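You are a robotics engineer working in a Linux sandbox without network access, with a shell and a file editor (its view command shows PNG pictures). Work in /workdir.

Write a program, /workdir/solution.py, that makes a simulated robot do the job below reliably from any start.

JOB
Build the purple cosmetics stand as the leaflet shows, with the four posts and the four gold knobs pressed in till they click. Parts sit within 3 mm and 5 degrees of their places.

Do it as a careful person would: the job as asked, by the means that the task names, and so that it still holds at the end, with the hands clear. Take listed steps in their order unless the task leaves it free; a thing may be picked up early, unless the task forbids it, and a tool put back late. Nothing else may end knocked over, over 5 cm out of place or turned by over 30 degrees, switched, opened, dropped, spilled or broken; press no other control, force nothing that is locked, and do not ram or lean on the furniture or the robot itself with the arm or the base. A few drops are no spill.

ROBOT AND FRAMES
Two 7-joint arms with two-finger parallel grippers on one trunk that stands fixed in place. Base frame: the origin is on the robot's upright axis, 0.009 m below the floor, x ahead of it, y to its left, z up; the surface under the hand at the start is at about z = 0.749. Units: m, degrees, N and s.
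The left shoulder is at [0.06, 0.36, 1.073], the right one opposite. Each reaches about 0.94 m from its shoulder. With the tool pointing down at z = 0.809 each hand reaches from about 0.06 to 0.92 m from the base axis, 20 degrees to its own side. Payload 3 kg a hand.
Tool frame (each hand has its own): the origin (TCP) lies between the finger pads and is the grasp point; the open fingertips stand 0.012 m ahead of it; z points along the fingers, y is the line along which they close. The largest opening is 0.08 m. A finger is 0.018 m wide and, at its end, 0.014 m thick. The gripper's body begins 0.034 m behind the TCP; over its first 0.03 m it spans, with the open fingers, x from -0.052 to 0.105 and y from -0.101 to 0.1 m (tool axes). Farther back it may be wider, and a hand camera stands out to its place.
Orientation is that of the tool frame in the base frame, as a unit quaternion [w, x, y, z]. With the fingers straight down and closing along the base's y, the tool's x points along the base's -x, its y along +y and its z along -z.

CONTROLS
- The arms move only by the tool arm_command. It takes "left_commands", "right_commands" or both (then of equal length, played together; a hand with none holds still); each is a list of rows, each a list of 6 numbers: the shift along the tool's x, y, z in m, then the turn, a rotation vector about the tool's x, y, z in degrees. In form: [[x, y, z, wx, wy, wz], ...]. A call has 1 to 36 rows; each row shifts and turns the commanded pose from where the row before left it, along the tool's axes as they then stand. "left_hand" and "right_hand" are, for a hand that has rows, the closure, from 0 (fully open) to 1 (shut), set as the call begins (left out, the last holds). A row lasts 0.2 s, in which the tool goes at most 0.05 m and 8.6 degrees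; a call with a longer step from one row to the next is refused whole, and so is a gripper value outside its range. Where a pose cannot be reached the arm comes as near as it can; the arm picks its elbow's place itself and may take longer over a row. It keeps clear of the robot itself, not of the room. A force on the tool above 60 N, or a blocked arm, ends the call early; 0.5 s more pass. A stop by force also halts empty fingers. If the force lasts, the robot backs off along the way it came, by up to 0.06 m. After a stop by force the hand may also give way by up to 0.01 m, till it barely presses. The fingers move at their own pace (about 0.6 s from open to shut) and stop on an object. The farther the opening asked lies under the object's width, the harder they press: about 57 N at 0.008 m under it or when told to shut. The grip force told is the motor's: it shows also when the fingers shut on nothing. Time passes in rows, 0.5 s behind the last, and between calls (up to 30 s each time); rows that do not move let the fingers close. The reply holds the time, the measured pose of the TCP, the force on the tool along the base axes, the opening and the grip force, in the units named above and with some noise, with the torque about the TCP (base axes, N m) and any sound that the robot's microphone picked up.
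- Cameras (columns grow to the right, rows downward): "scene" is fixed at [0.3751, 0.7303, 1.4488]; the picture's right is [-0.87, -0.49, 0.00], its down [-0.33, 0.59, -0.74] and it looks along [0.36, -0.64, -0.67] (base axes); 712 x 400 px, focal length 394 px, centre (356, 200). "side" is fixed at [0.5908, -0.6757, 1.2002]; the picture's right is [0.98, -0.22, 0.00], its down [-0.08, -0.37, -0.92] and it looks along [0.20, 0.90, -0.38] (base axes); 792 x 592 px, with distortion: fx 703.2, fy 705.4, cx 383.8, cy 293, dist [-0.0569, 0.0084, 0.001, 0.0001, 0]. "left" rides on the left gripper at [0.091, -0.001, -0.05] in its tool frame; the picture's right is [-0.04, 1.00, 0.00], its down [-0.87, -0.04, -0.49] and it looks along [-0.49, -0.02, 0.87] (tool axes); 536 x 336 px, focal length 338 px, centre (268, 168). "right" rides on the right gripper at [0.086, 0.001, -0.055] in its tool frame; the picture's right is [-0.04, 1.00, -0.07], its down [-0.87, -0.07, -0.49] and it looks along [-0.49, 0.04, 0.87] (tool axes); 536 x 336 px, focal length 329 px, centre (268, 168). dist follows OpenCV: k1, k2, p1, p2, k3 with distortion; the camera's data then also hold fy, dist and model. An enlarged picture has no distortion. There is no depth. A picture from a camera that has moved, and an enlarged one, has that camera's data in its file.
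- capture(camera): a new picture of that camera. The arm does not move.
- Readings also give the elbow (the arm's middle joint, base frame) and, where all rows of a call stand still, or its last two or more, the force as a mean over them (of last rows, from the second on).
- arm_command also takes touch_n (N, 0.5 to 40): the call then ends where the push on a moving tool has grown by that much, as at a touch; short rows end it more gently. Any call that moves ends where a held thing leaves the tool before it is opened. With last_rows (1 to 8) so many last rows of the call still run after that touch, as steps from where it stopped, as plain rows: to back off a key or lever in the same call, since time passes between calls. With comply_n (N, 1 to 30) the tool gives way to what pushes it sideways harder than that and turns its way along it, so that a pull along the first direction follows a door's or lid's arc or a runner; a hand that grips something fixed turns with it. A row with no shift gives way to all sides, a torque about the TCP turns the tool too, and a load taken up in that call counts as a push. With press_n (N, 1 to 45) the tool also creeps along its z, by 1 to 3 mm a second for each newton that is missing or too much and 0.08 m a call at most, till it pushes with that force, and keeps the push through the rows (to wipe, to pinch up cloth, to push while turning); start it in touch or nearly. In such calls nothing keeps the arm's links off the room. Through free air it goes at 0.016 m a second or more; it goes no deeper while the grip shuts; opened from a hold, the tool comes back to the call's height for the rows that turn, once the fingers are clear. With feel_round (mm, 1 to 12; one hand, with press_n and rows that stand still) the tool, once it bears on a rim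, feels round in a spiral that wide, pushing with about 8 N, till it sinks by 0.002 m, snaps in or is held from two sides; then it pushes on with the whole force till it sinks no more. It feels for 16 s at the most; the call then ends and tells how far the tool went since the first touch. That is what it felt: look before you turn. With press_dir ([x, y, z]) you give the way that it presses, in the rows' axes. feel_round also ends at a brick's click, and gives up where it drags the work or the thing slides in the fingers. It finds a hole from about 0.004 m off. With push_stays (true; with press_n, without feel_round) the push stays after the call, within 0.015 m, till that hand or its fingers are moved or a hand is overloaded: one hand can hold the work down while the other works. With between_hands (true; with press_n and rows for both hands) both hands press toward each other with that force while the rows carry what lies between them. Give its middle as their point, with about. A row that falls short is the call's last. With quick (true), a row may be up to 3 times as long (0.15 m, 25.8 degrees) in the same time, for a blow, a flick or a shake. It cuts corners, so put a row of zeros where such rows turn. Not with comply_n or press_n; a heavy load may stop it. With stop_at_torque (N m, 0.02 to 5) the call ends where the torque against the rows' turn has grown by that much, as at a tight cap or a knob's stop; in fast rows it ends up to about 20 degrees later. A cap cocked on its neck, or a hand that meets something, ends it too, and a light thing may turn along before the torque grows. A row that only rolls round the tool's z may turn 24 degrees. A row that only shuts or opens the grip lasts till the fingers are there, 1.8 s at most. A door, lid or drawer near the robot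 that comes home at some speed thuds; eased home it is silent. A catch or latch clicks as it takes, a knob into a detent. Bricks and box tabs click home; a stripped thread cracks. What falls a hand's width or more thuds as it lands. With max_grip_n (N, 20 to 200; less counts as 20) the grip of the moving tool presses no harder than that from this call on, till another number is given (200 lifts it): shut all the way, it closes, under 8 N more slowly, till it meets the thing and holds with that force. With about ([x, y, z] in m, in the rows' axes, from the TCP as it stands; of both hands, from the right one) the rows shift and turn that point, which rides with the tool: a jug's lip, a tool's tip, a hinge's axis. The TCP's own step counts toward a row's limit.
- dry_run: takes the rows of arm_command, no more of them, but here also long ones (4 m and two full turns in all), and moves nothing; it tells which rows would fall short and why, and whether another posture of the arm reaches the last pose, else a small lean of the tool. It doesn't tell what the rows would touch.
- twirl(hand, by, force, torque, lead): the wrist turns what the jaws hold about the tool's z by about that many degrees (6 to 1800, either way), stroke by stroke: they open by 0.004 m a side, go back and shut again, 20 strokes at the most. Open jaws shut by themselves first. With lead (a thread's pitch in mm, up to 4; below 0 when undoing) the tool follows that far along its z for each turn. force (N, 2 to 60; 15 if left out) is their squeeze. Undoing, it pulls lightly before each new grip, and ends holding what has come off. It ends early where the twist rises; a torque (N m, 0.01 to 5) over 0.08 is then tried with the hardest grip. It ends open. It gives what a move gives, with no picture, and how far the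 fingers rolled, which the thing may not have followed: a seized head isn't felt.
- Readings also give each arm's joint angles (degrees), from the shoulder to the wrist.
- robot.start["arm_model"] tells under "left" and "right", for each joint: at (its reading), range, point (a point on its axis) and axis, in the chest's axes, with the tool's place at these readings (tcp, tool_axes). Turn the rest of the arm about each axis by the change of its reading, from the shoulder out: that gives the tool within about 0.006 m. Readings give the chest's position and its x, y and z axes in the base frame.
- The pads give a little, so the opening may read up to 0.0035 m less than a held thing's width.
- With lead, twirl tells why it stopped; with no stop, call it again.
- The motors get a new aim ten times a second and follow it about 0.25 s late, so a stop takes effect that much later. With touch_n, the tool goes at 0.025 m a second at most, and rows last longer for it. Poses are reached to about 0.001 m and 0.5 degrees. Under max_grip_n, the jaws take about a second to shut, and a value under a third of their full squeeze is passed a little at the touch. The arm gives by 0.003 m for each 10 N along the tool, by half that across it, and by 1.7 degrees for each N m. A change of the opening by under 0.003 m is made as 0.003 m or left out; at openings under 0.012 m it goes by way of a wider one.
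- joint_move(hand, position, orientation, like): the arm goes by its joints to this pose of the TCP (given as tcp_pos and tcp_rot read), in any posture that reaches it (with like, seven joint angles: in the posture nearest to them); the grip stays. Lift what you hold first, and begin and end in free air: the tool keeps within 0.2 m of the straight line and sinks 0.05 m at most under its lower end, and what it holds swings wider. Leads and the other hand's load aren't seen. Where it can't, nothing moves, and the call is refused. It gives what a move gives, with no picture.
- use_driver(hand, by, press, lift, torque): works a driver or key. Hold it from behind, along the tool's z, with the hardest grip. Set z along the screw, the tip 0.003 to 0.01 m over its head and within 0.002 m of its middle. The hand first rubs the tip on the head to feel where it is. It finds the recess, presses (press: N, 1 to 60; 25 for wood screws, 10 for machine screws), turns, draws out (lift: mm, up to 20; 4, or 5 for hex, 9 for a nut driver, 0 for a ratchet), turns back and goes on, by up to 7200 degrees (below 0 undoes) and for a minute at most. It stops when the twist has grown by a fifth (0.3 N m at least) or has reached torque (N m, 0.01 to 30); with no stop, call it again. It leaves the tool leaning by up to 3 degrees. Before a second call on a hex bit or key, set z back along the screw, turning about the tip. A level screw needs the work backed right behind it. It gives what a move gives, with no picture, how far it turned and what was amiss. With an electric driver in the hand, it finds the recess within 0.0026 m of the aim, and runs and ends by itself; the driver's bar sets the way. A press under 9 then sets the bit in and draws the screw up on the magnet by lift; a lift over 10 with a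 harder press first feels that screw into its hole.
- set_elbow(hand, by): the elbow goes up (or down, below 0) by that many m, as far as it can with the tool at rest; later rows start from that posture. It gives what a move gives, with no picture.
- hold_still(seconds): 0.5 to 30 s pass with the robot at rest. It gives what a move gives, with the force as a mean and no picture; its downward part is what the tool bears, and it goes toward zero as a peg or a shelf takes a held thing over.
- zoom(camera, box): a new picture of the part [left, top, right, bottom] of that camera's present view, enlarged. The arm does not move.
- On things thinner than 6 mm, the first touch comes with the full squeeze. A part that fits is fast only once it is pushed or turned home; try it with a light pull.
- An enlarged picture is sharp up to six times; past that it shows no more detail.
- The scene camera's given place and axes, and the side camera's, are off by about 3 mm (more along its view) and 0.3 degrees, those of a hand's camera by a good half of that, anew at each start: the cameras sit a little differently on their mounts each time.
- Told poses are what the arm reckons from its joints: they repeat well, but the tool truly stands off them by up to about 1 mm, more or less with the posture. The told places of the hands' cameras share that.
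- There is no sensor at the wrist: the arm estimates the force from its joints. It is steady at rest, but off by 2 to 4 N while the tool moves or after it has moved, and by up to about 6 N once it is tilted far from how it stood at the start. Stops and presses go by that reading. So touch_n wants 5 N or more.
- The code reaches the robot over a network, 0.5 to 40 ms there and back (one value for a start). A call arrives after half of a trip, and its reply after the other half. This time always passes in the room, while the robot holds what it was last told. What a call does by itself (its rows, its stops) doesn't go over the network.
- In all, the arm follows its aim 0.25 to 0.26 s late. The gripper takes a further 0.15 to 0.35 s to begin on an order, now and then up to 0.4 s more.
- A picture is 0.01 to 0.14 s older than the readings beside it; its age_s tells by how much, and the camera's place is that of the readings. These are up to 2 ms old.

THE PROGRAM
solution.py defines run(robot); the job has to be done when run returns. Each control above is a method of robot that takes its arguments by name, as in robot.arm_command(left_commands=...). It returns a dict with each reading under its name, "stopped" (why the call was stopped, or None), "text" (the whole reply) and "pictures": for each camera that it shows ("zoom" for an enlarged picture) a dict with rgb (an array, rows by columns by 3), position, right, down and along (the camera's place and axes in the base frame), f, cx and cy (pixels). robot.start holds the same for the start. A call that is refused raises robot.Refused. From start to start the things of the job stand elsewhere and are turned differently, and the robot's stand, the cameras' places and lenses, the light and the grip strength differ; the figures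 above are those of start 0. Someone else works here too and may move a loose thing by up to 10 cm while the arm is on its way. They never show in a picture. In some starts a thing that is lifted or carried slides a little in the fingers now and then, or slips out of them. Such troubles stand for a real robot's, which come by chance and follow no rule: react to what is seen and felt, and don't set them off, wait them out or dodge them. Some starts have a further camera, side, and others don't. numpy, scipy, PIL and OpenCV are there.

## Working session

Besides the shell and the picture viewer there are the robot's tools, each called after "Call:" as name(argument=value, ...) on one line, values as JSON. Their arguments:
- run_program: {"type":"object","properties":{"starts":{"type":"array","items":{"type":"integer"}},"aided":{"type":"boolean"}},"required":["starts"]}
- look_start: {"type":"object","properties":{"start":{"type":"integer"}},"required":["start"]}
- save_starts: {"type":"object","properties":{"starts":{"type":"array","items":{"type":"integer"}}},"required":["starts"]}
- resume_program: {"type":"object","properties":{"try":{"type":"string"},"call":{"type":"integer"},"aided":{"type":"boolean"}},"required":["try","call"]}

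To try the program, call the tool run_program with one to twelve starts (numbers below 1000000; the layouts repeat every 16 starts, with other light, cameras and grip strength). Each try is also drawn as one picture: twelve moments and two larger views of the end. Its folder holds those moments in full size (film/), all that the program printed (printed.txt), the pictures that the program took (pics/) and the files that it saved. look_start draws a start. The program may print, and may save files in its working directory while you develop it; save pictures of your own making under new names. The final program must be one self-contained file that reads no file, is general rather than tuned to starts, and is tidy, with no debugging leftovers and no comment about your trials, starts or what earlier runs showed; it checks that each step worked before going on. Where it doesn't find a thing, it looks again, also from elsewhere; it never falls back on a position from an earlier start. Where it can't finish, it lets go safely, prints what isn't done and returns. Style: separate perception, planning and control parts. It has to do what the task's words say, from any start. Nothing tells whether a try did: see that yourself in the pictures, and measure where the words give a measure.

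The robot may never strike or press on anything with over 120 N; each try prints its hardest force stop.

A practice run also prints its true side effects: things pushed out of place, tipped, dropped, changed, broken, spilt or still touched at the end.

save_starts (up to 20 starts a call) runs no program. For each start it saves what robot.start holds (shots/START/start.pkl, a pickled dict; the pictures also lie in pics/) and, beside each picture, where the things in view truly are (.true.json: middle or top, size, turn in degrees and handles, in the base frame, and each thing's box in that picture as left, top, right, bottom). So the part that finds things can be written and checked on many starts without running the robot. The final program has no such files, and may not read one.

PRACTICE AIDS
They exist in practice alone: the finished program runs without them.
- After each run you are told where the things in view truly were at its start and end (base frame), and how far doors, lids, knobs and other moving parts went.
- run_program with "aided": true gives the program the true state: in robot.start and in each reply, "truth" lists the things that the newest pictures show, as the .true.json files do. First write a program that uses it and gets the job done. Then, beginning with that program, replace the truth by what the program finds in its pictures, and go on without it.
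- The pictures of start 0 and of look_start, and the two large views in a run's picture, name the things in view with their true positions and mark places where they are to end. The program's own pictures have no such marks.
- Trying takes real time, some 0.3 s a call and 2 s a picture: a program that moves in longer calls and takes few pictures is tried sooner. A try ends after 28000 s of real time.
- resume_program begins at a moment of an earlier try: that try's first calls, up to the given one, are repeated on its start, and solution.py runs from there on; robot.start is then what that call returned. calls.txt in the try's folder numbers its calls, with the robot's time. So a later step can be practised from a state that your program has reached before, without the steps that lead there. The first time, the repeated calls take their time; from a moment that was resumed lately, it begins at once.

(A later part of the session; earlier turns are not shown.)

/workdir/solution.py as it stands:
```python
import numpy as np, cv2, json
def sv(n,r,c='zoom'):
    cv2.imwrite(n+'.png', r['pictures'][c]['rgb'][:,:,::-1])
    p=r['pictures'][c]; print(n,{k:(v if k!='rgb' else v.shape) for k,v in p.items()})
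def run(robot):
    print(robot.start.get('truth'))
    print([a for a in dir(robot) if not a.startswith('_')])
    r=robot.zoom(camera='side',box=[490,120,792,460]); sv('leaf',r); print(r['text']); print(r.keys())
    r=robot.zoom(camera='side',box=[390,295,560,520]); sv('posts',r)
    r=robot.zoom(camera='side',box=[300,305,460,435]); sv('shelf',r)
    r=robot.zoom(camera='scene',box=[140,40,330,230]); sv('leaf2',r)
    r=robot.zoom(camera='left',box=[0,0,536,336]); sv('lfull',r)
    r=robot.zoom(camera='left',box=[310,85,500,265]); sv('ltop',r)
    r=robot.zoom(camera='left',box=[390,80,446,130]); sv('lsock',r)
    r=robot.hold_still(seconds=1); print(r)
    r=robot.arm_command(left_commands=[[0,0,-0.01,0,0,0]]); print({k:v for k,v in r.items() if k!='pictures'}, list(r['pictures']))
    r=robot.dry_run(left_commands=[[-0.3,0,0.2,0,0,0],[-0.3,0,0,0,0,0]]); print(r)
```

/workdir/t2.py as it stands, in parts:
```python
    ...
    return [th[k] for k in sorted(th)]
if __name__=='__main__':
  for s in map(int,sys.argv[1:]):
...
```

```bash
cd /workdir/runs/003_start0; ls -R . | head -50; cat calls.txt; sed -e "s/'truth': \[.*\]}\]//" printed.txt | cut -c1-1500 | tail -n +2
```

```text
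.:
calls.txt
film
film.png
leaf.png
leaf2.png
lfull.png
lsock.png
ltop.png
pics
posts.png
printed.txt
shelf.png
solution.py

./film:
00_0s.png
01_0s.png
02_0s.png
03_0s.png
04_0s.png
05_0s.png
06_3s.png
07_3s.png
08_3s.png
09_3s.png
10_3s.png
11_3s.png

./pics:
000_left.json
000_left.png
000_right.json
000_right.png
000_scene.json
000_scene.png
000_side.json
000_side.png
001_zoom.json
001_zoom.png
002_zoom.json
002_zoom.png
003_zoom.json
003_zoom.png
004_zoom.json
004_zoom.png
005_zoom.json
005_zoom.png
006_zoom.json
006_zoom.png
1 0.1 s zoom
2 0.1 s zoom
3 0.2 s zoom
4 0.3 s zoom
5 0.3 s zoom
6 0.4 s zoom
7 0.4 s zoom
8 1.9 s hold_still
9 2.7 s arm_command
10 2.7 s dry_run
['Refused', 'start']
leaf {'position': array([ 0.5908, -0.6757,  1.2002]), 'right': array([ 0.9763, -0.2164,  0.    ]), 'down': array([-0.083 , -0.3744, -0.9235]), 'along': array([ 0.1999,  0.9016, -0.3835]), 'f': 1192.2, 'cx': 71.0, 'cy': 299.6, 'age_s': 0.096, 'rgb': (588, 792, 3)}
1.70 times; it has an f, cx and cy of its own
dict_keys(['stopped', 'text', '1.70 times; it has an f, cx and cy of its own', 'truth', 'pictures'])
posts {'position': array([ 0.5908, -0.6757,  1.2002]), 'right': array([ 0.9763, -0.2164,  0.    ]), 'down': array([-0.083 , -0.3744, -0.9235]), 'along': array([ 0.1999,  0.9016, -0.3835]), 'f': 1827.3, 'cx': 157.0, 'cy': -5.2, 'age_s': 0.109, 'rgb': (588, 792, 3)}
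shelf {'position': array([ 0.5908, -0.6757,  1.2002]), 'right': array([ 0.9763, -0.2164,  0.    ]), 'down': array([-0.083 , -0.3744, -0.9235]), 'along': array([ 0.1999,  0.9016, -0.3835]), 'f': 3181.7, 'cx': 413.1, 'cy': -54.4, 'age_s': 0.102, 'rgb': (588, 792, 3)}
leaf2 {'position': array([0.3751, 0.7303, 1.4488]), 'right': array([-0.8713, -0.4907,  0.    ]), 'down': array([-0.3307,  0.5874, -0.7387]), 'along': array([ 0.3624, -0.6436, -0.6741]), 'f': 829.1, 'cx': 610.7, 'cy': 336.8, 'age_s': 0.07, 'rgb': (400, 712, 3)}
lfull {'position': array([0.4284, 0.2053, 1.1342]), 'right': array([0.0443, 0.999 , 0.0035]), 'down': array([ 0.8688, -0.0402,  0.4935]), 'along': array([ 0.4932, -0.0188, -0.8697]), 'f': 338.2, 'cx': 268.0, 'cy': 168.0, 'age_s': 0.044, 'rgb': (336, 536, 3)}
ltop {'position': array([0.4284, 0.2053, 1.1342]), 'right': array([0.0443, 0.999 , 0.0035]), 'down': array([ 0.8688, -0.0402,  0.4936]), 'along': array([ 0.4932, -0.0189, -0.8697]), 'f': 631.3, 'cx': 35.7, 'cy': 154.9, 'age_s': 0.027, 'rgb': (336, 536, 3)}
lsock {'position': array([0.4284, 0.2053, 1.1342]), 'right': array([0.0443, 0.999 , 0.0035]), 'down': array([ 0.8688, -0.0402,  0.4936]), 'along': array([ 0.4932, -0.0189, -0.8697]), 'f': 2272.7, 'cx': -740.0, 'cy': 591.4, 'age_s': 0.033, 'rgb': (336, 536, 3)}
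{'stopped': None, 'text': 't: 1.9\nleft_tcp_pos: [0.5186, 0.2081, 1.0849]\nleft_tcp_rot: [0.0, 0.0, 1.0, 0.0]\nleft_wrist_force: [0.0, 0.0, 0.0]\nleft_mean force: [0.0, 0.0, -0.02]\nleft_ft_torque: [0.01, 0.0, 0.0]\nleft_gripper_width: 0.0801\nleft_grasp_force: 0.1\nleft_joint angles: [11.0, -11.7, 7.0, 129.6, 1.6, 62.0, 17.0]\nleft_elbow: [0.0739, 0.3469, 1.399]\nright_tcp_pos: [0.6231, -0.2163, 1.0642]\nright_tcp_rot: [0.0, 0.0, 1.0, 0.0]\nright_wrist_force: [0.2, -0.1, -0.2]\nright_mean force: [0.25, -0.03, -0.03]\nright_ft_torque: [0.01, 0.02, -0.01]\nright_gripper_width: 0.0801\nright_grasp_force: 0.0\nright_joint angles: [9.2, 6.1, 5.3, 112.0, -0.6, 62.0, 14.7]\nright_elbow: [0.1721, -0.334, 1.379]\nchest position: [-0.0001, -0.0003, 1.0731]\nchest axes: [[1.0, 0.0, 0.0], [0.0, 1.0, 0.0], [0.0, 0.0, 1.0]]', 't': 1.9, 'left_tcp_pos': [0.5186, 0.2081, 1.0849], 'left_tcp_rot': [0.0, 0.0, 1.0, 0.0], 'left_wrist_force': [0.0, 0.0, 0.0], 'left_mean force': [0.0, 0.0, -0.02], 'left_ft_torque': [0.01, 0.0, 0.0], 'left_gripper_width': 0.0801, 'left_grasp_force': 0.1, 'left_joint angles': [11.0, -11.7, 7.0, 129.6, 1.6, 62.0, 17.0], 'left_elbow': [0.0739, 0.3469, 1.399], 'right_tcp_pos': [0.6231, -0.2163, 1.0642], 'right_tcp_rot': [0.0, 0.0, 1.0, 0.0], 'right_wrist_force': [0.2, -0.1, -0.2], 'right_mean force': [0.25, -0.03, -0.03], 'right_ft_torque': [0.01, 0.02, -0.01], 'right_gripper_width': 0.0801, 'right_grasp_force': 0.0, 'right_joint angles': [9.2, 6.1, 5.3, 112.0, -0.6, 62
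{'stopped': None, 'text': "t: 2.7\nleft_tcp_pos: [0.5188, 0.2081, 1.095]\nleft_tcp_rot: [0.001, 0.0, 1.0, 0.0]\nleft_wrist_force: [0.4, 0.4, -0.3]\nleft_ft_torque: [-0.04, 0.02, 0.03]\nleft_gripper_width: 0.0801\nleft_grasp_force: 0.1\nleft_joint angles: [11.0, -12.2, 6.9, 128.5, 1.6, 63.5, 17.0]\nleft_elbow: [0.071, 0.3481, 1.3991]\nright_tcp_pos: [0.6232, -0.2163, 1.0642]\nright_tcp_rot: [0.0, 0.0, 1.0, 0.0]\nright_wrist_force: [0.3, -0.1, -0.1]\nright_ft_torque: [0.01, 0.03, -0.01]\nright_gripper_width: 0.0801\nright_grasp_force: 0.2\nright_joint angles: [9.2, 6.1, 5.3, 112.0, -0.6, 62.0, 14.7]\nright_elbow: [0.1721, -0.334, 1.379]\nleft joints allow a turn about the tool's z of: [230.0, -100.0]\nchest position: [-0.0001, -0.0003, 1.0731]\nchest axes: [[1.0, 0.0, 0.0], [0.0, 1.0, 0.0], [0.0, 0.0, 1.0]]", 't': 2.7, 'left_tcp_pos': [0.5188, 0.2081, 1.095], 'left_tcp_rot': [0.001, 0.0, 1.0, 0.0], 'left_wrist_force': [0.4, 0.4, -0.3], 'left_ft_torque': [-0.04, 0.02, 0.03], 'left_gripper_width': 0.0801, 'left_grasp_force': 0.1, 'left_joint angles': [11.0, -12.2, 6.9, 128.5, 1.6, 63.5, 17.0], 'left_elbow': [0.071, 0.3481, 1.3991], 'right_tcp_pos': [0.6232, -0.2163, 1.0642], 'right_tcp_rot': [0.0, 0.0, 1.0, 0.0], 'right_wrist_force': [0.3, -0.1, -0.1], 'right_ft_torque': [0.01, 0.03, -0.01], 'right_gripper_width': 0.0801, 'right_grasp_force': 0.2, 'right_joint angles': [9.2, 6.1, 5.3, 112.0, -0.6, 62.0, 14.7], 'right_elbow': [0.1721, -0.334, 1.379], "left joints allow a turn abou
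{'stopped': None, 'text': 'left hand would fall short: row 2 (row 2: the arm is stretched; short by 0.267 m and 0.0 degrees; no clear posture reaches the last pose from here)', 'left hand would fall short': 'row 2 (row 2: the arm is stretched; short by 0.267 m and 0.0 degrees; no clear posture reaches the last pose from here)', , 'pictures': {}}
```

View /workdir/runs/003_start0/leaf.png

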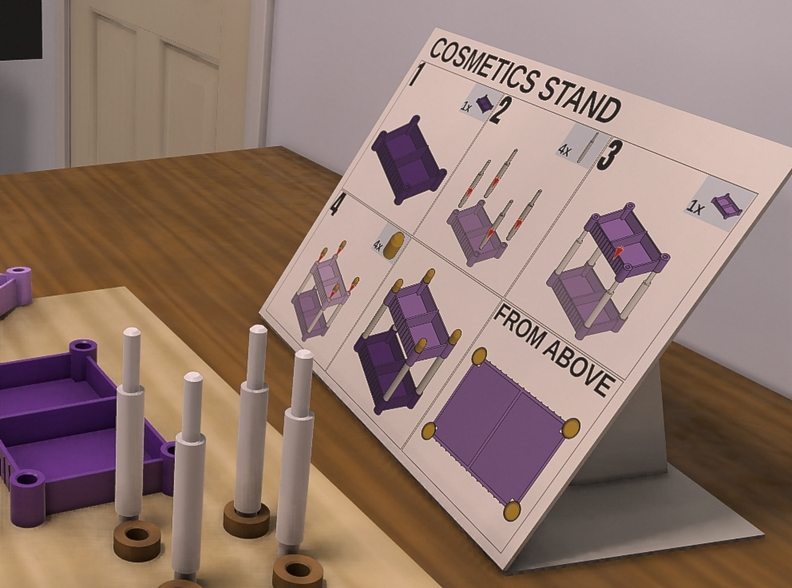

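View /workdir/runs/003_start0/posts.png

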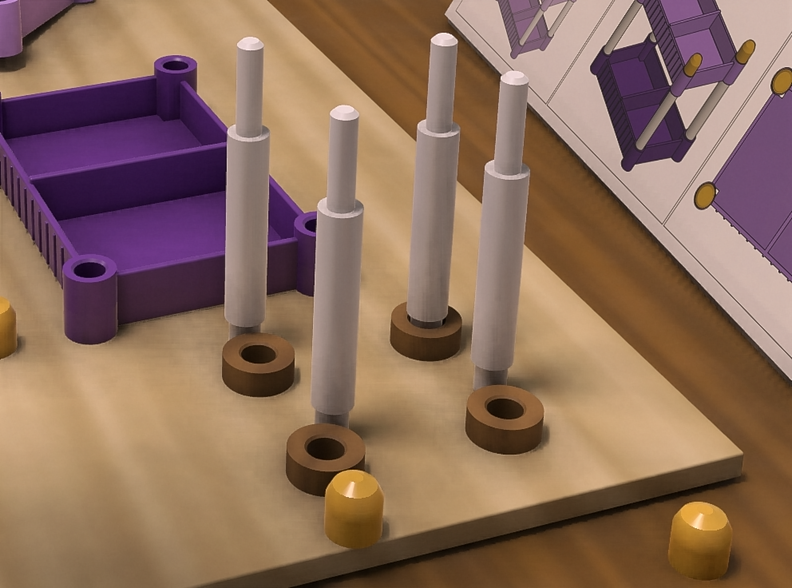

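View /workdir/runs/003_start0/shelf.png

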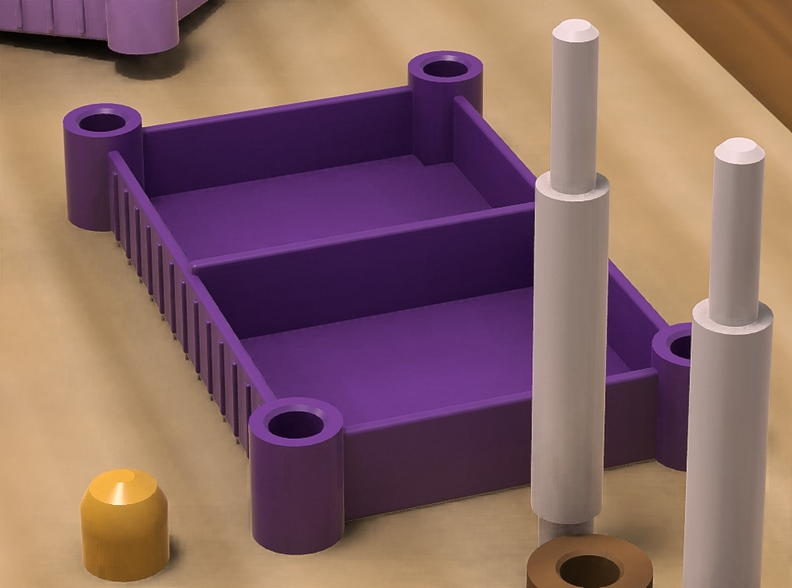

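View /workdir/runs/003_start0/film.png

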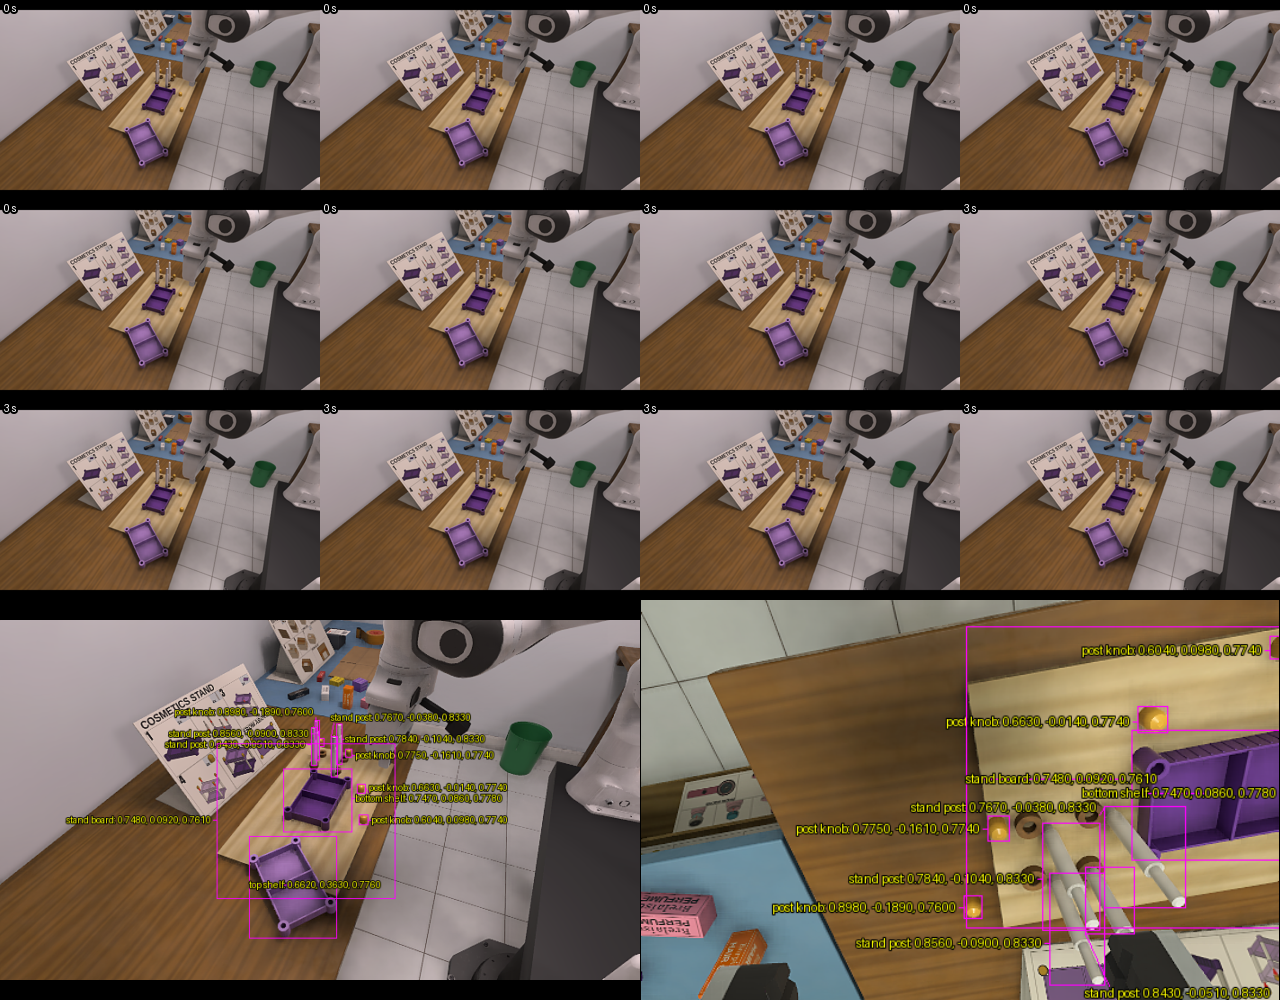

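View /workdir/runs/003_start0/lsock.png

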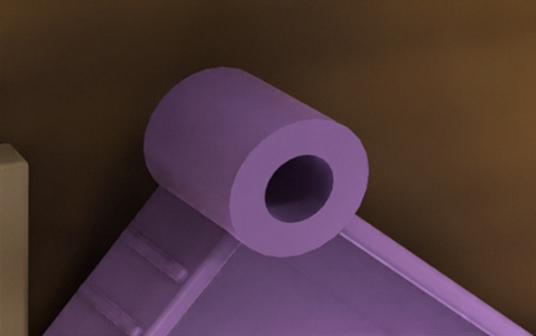

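```bash
mkdir -p /workdir/dev && cd /workdir/dev && cat > base0.py <<'E'
import numpy as np, cv2, json, pickle
from scipy.spatial.transform import Rotation as Rot
UP=np.array([0,0,1.])
def quat(q): return Rot.from_quat([q[1],q[2],q[3],q[0]]).as_matrix()
def tool(yaw=0,lean=0,roll=0):
    return Rot.from_euler('z',yaw,degrees=True).as_matrix()@np.diag([-1.,1,-1])@Rot.from_euler('YX',[lean,roll],degrees=True).as_matrix()
SKIP=('text','pictures','truth','chest position','chest axes','arm_model')
class B:
    def __init__(s,robot): s.r=robot; s.last=robot.start; s.n=0; s.shots=[]
    def pose(s,h): return np.array(s.last[h+'_tcp_pos']),quat(s.last[h+'_tcp_rot'])
    def show(s,h,tag=''):
        o='left' if h=='right' else 'right'
        print(tag,{k.replace(h+'_',''):v for k,v in s.last.items() if k not in SKIP and not k.startswith(o) and 'elbow' not in k and 'allow' not in k})
    def cmd(s,h,rows,grip=None,**kw):
        a={h+'_commands':[list(map(float,r)) for r in rows]}
        if grip is not None: a[h+'_hand']=float(np.clip(1-grip/0.08,0,1))
        s.last=s.r.arm_command(**a,**kw); return s.last
    def go(s,h,p,R=None,step=0.04,turn=8,grip=None,still=0,**kw):
        p0,R0=s.pose(h); p=np.array(p,float)
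        if R is None: R=R0
        w=Rot.from_matrix(R0.T@R).as_rotvec()
        n=int(max(1,np.ceil(np.linalg.norm(p-p0)/step),np.ceil(np.degrees(np.linalg.norm(w))/turn)))
        rows=[]
        for i in range(n):
            Ri=R0@Rot.from_rotvec(w*i/n).as_matrix()
            rows.append([*(Ri.T@(p-p0)/n),*np.degrees(w/n)])
        rows+=[[0]*6]*still
        for i in range(0,len(rows),36): s.cmd(h,rows[i:i+36],grip,**kw)
        return s.last
    def grip(s,h,w,**kw): return s.cmd(h,[[0]*6],w,**kw)
    def cap(s,c,tag=''):
        r=s.r.capture(camera=c); p=r['pictures'][c]; s.truth=r.get('truth'); s.keep(c,p,tag); return p
    def keep(s,c,p,tag):
        s.shots.append(dict(p,cam=c,tag=tag,state={k:v for k,v in s.last.items() if k not in SKIP},truth=s.truth))
        cv2.imwrite(f'v{len(s.shots)-1:03d}_{c}_{tag}.png',p['rgb'][:,:,::-1])
    def camera(s,c):
        p=s.r.start['pictures'][c]
        C=np.array(p['position']);A=np.array([p['right'],p['down'],p['along']])
        if c in('left','right'):
            p0=np.array(s.r.start[c+'_tcp_pos']);R0=quat(s.r.start[c+'_tcp_rot']); p1,R1=s.pose(c)
            C=p1+R1@R0.T@(C-p0); A=A@R0@R1.T
        return C,A,p
    def zoom(s,c,X,rad,tag=''):
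        C,A,p=s.camera(c); q=A@(np.array(X)-C); u=p['cx']+p['f']*q[0]/q[2]; v=p['cy']+p['f']*q[1]/q[2]; r=p['f']*rad/q[2]
        H,W=p['rgb'].shape[:2]
        box=[int(max(0,u-r)),int(max(0,v-r)),int(min(W,u+r)),int(min(H,v+r))]
        try: r=s.r.zoom(camera=c,box=box)
        except s.r.Refused as e: print('refused',box,e); return
        s.truth=r.get('truth'); p=r['pictures']['zoom']; s.keep(c,p,tag); return p
    def dump(s): pickle.dump(s.shots,open('shots.pkl','wb'))
    def things(s,name,src=None): return [t for t in (src or s.r.start['truth']) if t['name']==name]
E
cat > e1.py <<'E'
def run(robot):
    b=B(robot)
    sh=b.things('bottom shelf')[0]; c=np.array(sh['centre']); a=np.radians(sh['yaw'])
    ex=np.array([np.cos(a),np.sin(a),0]); ey=np.array([-np.sin(a),np.cos(a),0])
    socks=[c+i*0.094*ex+j*0.056*ey+0.016*UP for i in(-1,1) for j in(-1,1)]
    socks.sort(key=lambda p:np.linalg.norm(p[:2]-[0.06,-0.36])); print(socks)
    posts=sorted([np.array(t['centre']) for t in b.things('stand post')],key=lambda p:p[0])
    knobs=sorted([np.array(t['centre']) for t in b.things('post knob')],key=lambda p:p[0])
    h='right'
    b.go('left',[0.5,0.35,1.05]); b.show('left')
    for yaw in (0,90,-90):
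        b.go(h,[0.7,-0.1,0.97],tool(yaw)); b.show(h)
        b.zoom('side',[0.7,-0.1,1.05],0.16,'hand%d'%yaw)
    b.go(h,[0.7,-0.1,0.97],tool(90),grip=0.03); b.show(h)
    b.zoom('side',[0.7,-0.1,0.99],0.05,'fing90')
    b.go(h,[0.7,-0.1,0.97],tool(0)); b.show(h)
    b.zoom('side',[0.7,-0.1,0.99],0.05,'fing0')
    b.cap(h,'open30'); b.grip(h,0); b.show(h); b.cap(h,'shut'); b.grip(h,0.08)
    for yaw in (0,90,-90):
        R=tool(yaw)
        b.go(h,c+[0,0,0.2]+R@[0.03,0,0],R,still=2); b.show(h)
        b.cap(h,'shelf')
        for k in socks: b.zoom(h,k,0.022,'sock')
    p=posts[0]
    b.zoom('side',p,0.085,'post'); b.zoom('side',p+[0,0,0.05],0.04,'posttop');b.zoom('side',p-[0,0,0.05],0.04,'postbot'); b.zoom('side',knobs[1],0.03,'knob')
    b.go(h,[p[0],p[1],1.0],tool(0),grip=0.03); b.show(h); b.cap(h,'over')
    b.go(h,[p[0],p[1],p[2]+0.074-0.026],tool(0),step=0.02); b.show(h); b.cap(h,'at')
    b.grip(h,0,max_grip_n=20); b.show(h); b.grip(h,0,max_grip_n=200); b.show(h); b.cap(h,'gripped')
    b.go(h,[p[0],p[1],1.05],tool(0)); b.show(h); b.cap(h,'lifted')
    b.zoom(h,[p[0],p[1],1.05-0.115],0.02,'tip'); b.zoom('side',[p[0],p[1],1.05-0.115],0.03,'tip')
    k=socks[0]
    b.go(h,[k[0],k[1],1.05],tool(0))
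    b.go(h,k+[0,0,0.122+0.006],tool(0),still=2); b.show(h); b.zoom(h,k,0.025,'hover'); b.zoom('side',k,0.04,'hover'); b.zoom('scene',k,0.05,'hover')
    for i in range(30):
        b.cmd(h,[[0,0,0.0015,0,0,0],[0]*6,[0]*6]); b.show(h,i)
        if b.last['right_mean force'][2]>44: break
    b.zoom('side',k,0.04,'in');b.zoom(h,k,0.025,'in')
    b.grip(h,0.03); b.show(h)
    b.go(h,[k[0],k[1],1.0]); b.cap(h,'done'); print(b.truth)
    b.dump()
E
cat base0.py e1.py > ../solution.py
```

```text
(no output)
```

Call:
run_program(starts=[14], aided=true)

```text
start 14: the program ran to its end; ended at 75 s after 88 calls; force stops 0; side effects: none; picture: runs/004_start14/film.png
truly, at the start (base frame, m): bottom shelf middle [0.685, -0.033, 0.776], turned -175.0 degrees; top shelf middle [0.654, 0.169, 0.776], turned -48.0 degrees; stand post middle [0.753, -0.262, 0.834], turned 21.0 degrees; stand post middle [0.827, -0.224, 0.834], turned 131.0 degrees; stand post middle [0.729, -0.328, 0.834], turned 76.0 degrees; stand post middle [0.795, -0.308, 0.834], turned 20.0 degrees; post knob middle [0.71, -0.398, 0.758], turned -174.0 degrees; post knob middle [0.664, -0.392, 0.758], turned 34.0 degrees; post knob middle [0.574, -0.315, 0.772], turned -111.0 degrees; post knob middle [0.607, -0.21, 0.772], turned 108.0 degrees; stand board middle [0.763, -0.08, 0.759], turned -96.0 degrees; stand leaflet middle [1.026, -0.11, 0.878], turned -96.0 degrees
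truly, at the end (base frame, m): bottom shelf middle [0.685, -0.033, 0.776], turned -175.0 degrees; top shelf middle [0.654, 0.169, 0.776], turned -48.0 degrees; stand post middle [0.753, -0.262, 0.834], turned 21.0 degrees; stand post middle [0.827, -0.224, 0.834], turned 131.0 degrees; stand post middle [0.729, -0.328, 0.834], turned 76.0 degrees; stand post middle [0.795, -0.308, 0.834], turned 20.0 degrees; post knob middle [0.71, -0.398, 0.758], turned -174.0 degrees; post knob middle [0.664, -0.392, 0.758], turned 34.0 degrees; post knob middle [0.574, -0.315, 0.772], turned -111.0 degrees; post knob middle [0.607, -0.21, 0.772], turned 108.0 degrees; stand board middle [0.763, -0.08, 0.759], turned -96.0 degrees
': 71.3, 'tcp_pos': [0.6857, -0.0046, 0.9327], 'tcp_rot': [-0.001, 0.712, 0.702, 0.003], 'wrist_force': [0.6, 1.5, -1.1], 'mean force': [0.59, 1.45, -1.19], 'ft_torque': [-0.11, 0.2, 0.0], 'gripper_width': 0.0, 'grasp_force': 3.6, 'joint angles': [-17.7, 85.3, 93.6, 78.4, -86.1, 94.0, -208.2]}
29 {'stopped': None, 't': 72.4, 'tcp_pos': [0.6857, -0.0046, 0.9315], 'tcp_rot': [-0.001, 0.712, 0.702, 0.003], 'wrist_force': [0.3, 1.6, -1.3], 'mean force': [0.32, 1.59, -1.35], 'ft_torque': [-0.11, 0.0, 0.19], 'gripper_width': 0.0, 'grasp_force': 4.1, 'joint angles': [-17.8, 84.0, 92.0, 78.4, -84.5, 92.8, -208.3]}
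 {'stopped': None, 't': 73.5, 'tcp_pos': [0.6857, -0.0046, 0.9315], 'tcp_rot': [-0.001, 0.712, 0.702, 0.003], 'wrist_force': [0.4, 1.6, -1.4], 'mean force': [0.36, 1.58, -1.4], 'ft_torque': [-0.11, 0.01, 0.19], 'gripper_width': 0.03, 'grasp_force': 0.1, 'joint angles': [-17.8, 84.0, 92.0, 78.4, -84.5, 92.8, -208.3]}
[{'name': 'bottom shelf', 'centre': [0.685, -0.033, 0.776], 'size': [0.212, 0.136, 0.032], 'yaw': -175.0, 'tilt': 0, 'foot_top_z': [0.76, 0.792]}, {'name': 'top shelf', 'centre': [0.654, 0.169, 0.776], 'size': [0.212, 0.135, 0.032], 'yaw': -48.0, 'tilt': 0, 'foot_top_z': [0.76, 0.792]}, {'name': 'stand post', 'centre': [0.753, -0.262, 0.834], 'size': [0.018, 0.018, 0.148], 'yaw': 21.0, 'tilt': 0, 'foot_top_z': [0.76, 0.907]}, {'name': 'stand post', 'centre': [0.827, -0.224, 0.834], 'size': [0.018, 0.018, 0.148], 'yaw': 131.0, 'tilt': 0, 'foot_top_z': [0.76, 0.907]}, {'name': 'stand post', 'centre': [0.729, -0.328, 0.834], 'size': [0.018, 0.018, 0.148], 'yaw': 76.0, 'tilt': 0, 'foot_top_z': [0.76, 0.907]}, {'name': 'stand post', 'centre': [0.795, -0.308, 0.834], 'size': [0.018, 0.018, 0.148], 'yaw': 20.0, 'tilt': 0, 'foot_top_z': [0.76, 0.907]}, {'name': 'post knob', 'centre': [0.71, -0.398, 0.758], 'size': [0.022, 0.022, 0.024], 'yaw': -174.0, 'tilt': 0, 'foot_top_z': [0.746, 0.77]}, {'name': 'post knob', 'centre': [0.664, -0.392, 0.758], 'size': [0.022, 0.022, 0.024], 'yaw': 34.0, 'tilt': 0, 'foot_top_z': [0.746, 0.77]}, {'name': 'post knob', 'centre': [0.574, -0.315, 0.772], 'size': [0.022, 0.022, 0.024], 'yaw': -111.0, 'tilt': 0, 'foot_top_z': [0.76, 0.784]}, {'name': 'post knob', 'centre': [0.607, -0.21, 0.772], 'size': [0.022, 0.022, 0.024], 'yaw': 108.0, 'tilt': 0, 'foot_top_z': [0.76, 0.784]}, {'name': 'stand board', 'centre': [0.763, -0.08, 0.759], 'size':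 [0.549, 0.329, 0.026], 'yaw': -96.0, 'tilt': 0, 'foot_top_z': [0.746, 0.772]}]
```

```bash
cd /workdir/runs/004_start14; head -22 printed.txt | cut -c1-420 | sed "s/'//g; s/, /,/g"; ls *.png
```

```text
[array([ 0.59623842,-0.09697954, 0.792     ]),array([0.58647698,0.01459426,0.792     ]),array([ 0.78352302,-0.08059426, 0.792     ]),array([0.77376158,0.03097954,0.792     ])]
 {stopped: None,t: 2.5,tcp_pos: [0.4994,0.3503,1.0488],tcp_rot: [0.002,0.0,1.0,-0.002],wrist_force: [0.6,-0.1,0.1],ft_torque: [0.02,0.15,-0.06],gripper_width: 0.08,grasp_force: 0.1,joint angles: [7.1,-17.3,-5.6,140.8,-1.8,56.3,2.7]}
 {stopped: None,t: 5.0,tcp_pos: [0.6998,-0.1003,0.9699],tcp_rot: [-0.001,0.001,1.0,0.0],wrist_force: [0.0,0.8,-0.2],ft_torque: [-0.07,-0.14,-0.05],gripper_width: 0.08,grasp_force: 0.0,joint angles: [10.3,31.3,14.4,90.3,-8.5,59.6,27.1]}
 {stopped: None,t: 8.0,tcp_pos: [0.6995,-0.0998,0.9699],tcp_rot: [-0.001,0.707,-0.707,0.003],wrist_force: [0.0,1.1,-1.2],ft_torque: [-0.04,-0.03,-0.16],gripper_width: 0.08,grasp_force: 0.1,joint angles: [-0.7,33.4,28.2,90.4,-17.8,60.4,-57.7]}
 {stopped: None,t: 13.1,tcp_pos: [0.6999,-0.0999,0.9698],tcp_rot: [-0.003,0.709,0.705,0.001],wrist_force: [-0.2,0.7,-1.0],ft_torque: [0.08,-0.15,0.0],gripper_width: 0.08,grasp_force: 0.1,joint angles: [22.0,30.4,0.1,90.5,0.3,59.1,112.2]}
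 {stopped: None,t: 15.0,tcp_pos: [0.6999,-0.0988,0.9701],tcp_rot: [0.0,0.909,0.416,0.003],wrist_force: [1.0,0.5,0.4],ft_torque: [-0.03,0.08,-0.01],gripper_width: 0.0302,grasp_force: 0.1,joint angles: [73.9,85.1,-98.5,85.4,85.9,98.5,118.6],right hand out of reach,approached as far as the arm can: row 6 (row 6: joint 7 at its end (1 is at the shoulder); short by 0.0 m and 6
 {stopped: None,t: 19.0,tcp_pos: [0.6996,-0.1008,0.9694],tcp_rot: [-0.003,-0.003,1.0,0.001],wrist_force: [0.6,0.2,-0.6],ft_torque: [-0.06,0.01,0.04],gripper_width: 0.0302,grasp_force: 0.0,joint angles: [74.1,78.2,-92.1,85.2,78.4,93.5,-11.9]}
 {stopped: None,t: 20.1,tcp_pos: [0.6993,-0.1015,0.9694],tcp_rot: [-0.003,-0.002,1.0,0.001],wrist_force: [0.8,0.5,-0.7],mean force: [0.79,0.45,-0.69],ft_torque: [0.0,0.0,-0.05],gripper_width: 0.0,grasp_force: 22.5,joint angles: [74.2,78.2,-92.1,85.3,78.4,93.4,-11.8]}
 {stopped: None,t: 23.2,tcp_pos: [0.6555,-0.0324,0.9765],tcp_rot: [0.001,0.004,1.0,-0.001],wrist_force: [0.2,0.3,-0.9],mean force: [0.03,0.55,-0.71],ft_torque: [-0.07,-0.05,-0.28],gripper_width: 0.0795,grasp_force: 0.0,joint angles: [83.0,78.3,-93.4,88.1,78.2,93.6,-5.4]}
 {stopped: None,t: 26.5,tcp_pos: [0.685,-0.0626,0.9766],tcp_rot: [0.002,0.709,-0.705,0.001],wrist_force: [-0.5,1.0,-1.5],mean force: [-0.39,0.89,-1.38],ft_torque: [-0.12,0.02,-0.03],gripper_width: 0.0795,grasp_force: 0.1,joint angles: [77.3,74.3,-89.1,84.6,74.1,90.7,-97.5]}
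 {stopped: None,t: 32.4,tcp_pos: [0.6856,-0.0041,0.9768],tcp_rot: [-0.001,0.715,0.699,0.003],wrist_force: [0.6,1.1,-0.4],mean force: [1.03,-0.01,-0.07],ft_torque: [-0.03,-0.1,-0.1],gripper_width: 0.0795,grasp_force: 0.1,joint angles: [-16.9,79.4,92.8,76.3,-80.4,94.8,-208.6]}
 {stopped: None,t: 33.8,tcp_pos: [0.6855,-0.0053,0.9766],tcp_rot: [-0.001,0.712,0.702,0.003],wrist_force: [0.5,0.9,-0.3],ft_torque: [-0.02,0.06,0.1],gripper_width: 0.0302,grasp_force: 0.1,joint angles: [-16.8,83.3,97.0,76.5,-85.1,98.0,-208.8],right hand out of reach,approached as far as the arm can: row 1 (row 1: joint 7 at its end (1 is at the shoulder); short by 0.026 m
 {stopped: None,t: 34.5,tcp_pos: [0.6855,-0.0053,0.9766],tcp_rot: [-0.001,0.712,0.702,0.003],wrist_force: [0.5,0.9,-0.2],ft_torque: [-0.01,0.05,0.09],gripper_width: 0.0302,grasp_force: 0.0,joint angles: [-16.8,83.3,97.0,76.5,-85.1,98.0,-208.8],right hand out of reach,approached as far as the arm can: row 1 (row 1: joint 7 at its end (1 is at the shoulder); short by 0.02 m
 {stopped: None,t: 36.2,tcp_pos: [0.6855,-0.0053,0.9766],tcp_rot: [-0.001,0.712,0.702,0.003],wrist_force: [0.5,0.9,-0.2],mean force: [0.54,0.88,-0.24],ft_torque: [-0.01,0.06,0.09],gripper_width: 0.0,grasp_force: 3.7,joint angles: [-16.8,83.3,97.0,76.5,-85.1,98.0,-208.8]}
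 {stopped: None,t: 37.0,tcp_pos: [0.6855,-0.0053,0.9766],tcp_rot: [-0.001,0.712,0.702,0.003],wrist_force: [0.6,0.9,-0.2],mean force: [0.54,0.86,-0.2],ft_torque: [-0.01,0.07,0.09],gripper_width: 0.0,grasp_force: 3.6,joint angles: [-16.8,83.3,97.0,76.5,-85.1,98.0,-208.8]}
 {stopped: None,t: 37.7,tcp_pos: [0.6855,-0.0053,0.9766],tcp_rot: [-0.001,0.712,0.702,0.003],wrist_force: [0.6,0.9,-0.2],ft_torque: [-0.01,0.07,0.1],gripper_width: 0.0,grasp_force: 3.7,joint angles: [-16.8,83.3,97.0,76.5,-85.1,98.0,-208.8],right hand out of reach,approached as far as the arm can: row 1 (row 1: joint 7 at its end (1 is at the shoulder); short by 0.028 m an
refused [290,472,336,336] 472 is not a number from 0 to 336
 {stopped: None,t: 39.1,tcp_pos: [0.6855,-0.0054,0.9766],tcp_rot: [-0.001,0.712,0.702,0.003],wrist_force: [0.6,0.8,-0.2],ft_torque: [-0.01,0.06,0.09],gripper_width: 0.0,grasp_force: 3.7,joint angles: [-16.8,83.3,97.0,76.5,-85.1,98.0,-208.8],right hand out of reach,approached as far as the arm can: row 1 (row 1: joint 7 at its end (1 is at the shoulder); short by 0.012 m a
0 {stopped: None,t: 40.3,tcp_pos: [0.6855,-0.0057,0.975],tcp_rot: [-0.001,0.712,0.702,0.003],wrist_force: [0.4,0.7,0.0],mean force: [0.41,0.74,-0.05],ft_torque: [0.06,-0.01,0.08],gripper_width: 0.0,grasp_force: 4.0,joint angles: [-16.9,83.4,96.9,76.6,-85.1,97.9,-208.7]}
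1 {stopped: None,t: 41.4,tcp_pos: [0.6855,-0.0053,0.9731],tcp_rot: [-0.001,0.712,0.702,0.003],wrist_force: [0.4,0.7,0.0],mean force: [0.34,0.77,0.03],ft_torque: [-0.18,0.02,0.01],gripper_width: 0.0,grasp_force: 3.8,joint angles: [-16.9,83.5,96.8,76.7,-85.2,97.7,-208.7]}
2 {stopped: None,t: 42.5,tcp_pos: [0.6853,-0.0052,0.9717],tcp_rot: [-0.001,0.712,0.702,0.003],wrist_force: [0.6,0.7,0.1],mean force: [0.59,0.68,0.04],ft_torque: [0.03,0.14,-0.06],gripper_width: 0.0,grasp_force: 3.9,joint angles: [-16.9,83.5,96.7,76.8,-85.2,97.5,-208.7]}
3 {stopped: None,t: 43.6,tcp_pos: [0.6852,-0.0051,0.9702],tcp_rot: [-0.001,0.712,0.702,0.003],wrist_force: [0.3,0.8,0.3],mean force: [0.3,0.76,0.26],ft_torque: [-0.12,0.11,0.09],gripper_width: 0.0,grasp_force: 3.5,joint angles: [-17.0,83.6,96.6,76.8,-85.2,97.4,-208.6]}
film.png
v000_side_hand0.png
v001_side_hand90.png
v002_side_hand-90.png
v003_side_fing90.png
v004_side_fing0.png
v005_right_open30.png
v006_right_shut.png
v007_right_shelf.png
v008_right_sock.png
v009_right_sock.png
v010_right_sock.png
v011_right_sock.png
v012_right_shelf.png
v013_right_sock.png
v014_right_sock.png
v015_right_sock.png
v016_right_sock.png
v017_right_shelf.png
v018_right_sock.png
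v019_right_sock.png
v020_right_sock.png
v021_right_sock.png
v022_side_post.png
v023_side_posttop.png
v024_side_postbot.png
v025_side_knob.png
v026_right_over.png
v027_right_at.png
v028_right_gripped.png
v029_right_lifted.png
v030_side_tip.png
v031_right_hover.png
v032_side_hover.png
v033_scene_hover.png
v034_side_in.png
v035_right_in.png
v036_right_done.png
```

```bash
cd /workdir; cat > dev/mont.py <<'E'
import sys,cv2,numpy as np,glob,os
def mont(files,cols,w,out='/tmp/m.png'):
    ims=[]
    for f in files:
        i=cv2.imread(f) if isinstance(f,str) else f
        i=cv2.resize(i,(w,int(i.shape[0]*w/i.shape[1])),interpolation=cv2.INTER_AREA)
        if isinstance(f,str): cv2.putText(i,os.path.basename(f)[:-4],(3,12),0,0.45,(0,255,0),1)
        ims.append(i)
    rows=[]
    for k in range(0,len(ims),cols):
        r=ims[k:k+cols]; H=max(i.shape[0] for i in r)
        r=[np.pad(i,((0,H-i.shape[0]),(0,0),(0,0))) for i in r]+[np.zeros((H,w,3),np.uint8)]*(cols-len(r))
        rows.append(np.hstack(r))
    cv2.imwrite(out,np.vstack(rows))
if __name__=='__main__': mont(sys.argv[3:],int(sys.argv[1]),int(sys.argv[2]))
E
cd runs/004_start14; python3 ../../dev/mont.py 2 792 v000* v001* v002* v004*; cp /tmp/m.png /tmp/m1.png; python3 ../../dev/mont.py 3 536 v005* v006* v007* v008* v010* v012*; cp /tmp/m.png /tmp/m2.png;  python3 ../../dev/mont.py 2 600 v022* v023* v024* v025*
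```

```text
(no output)
```

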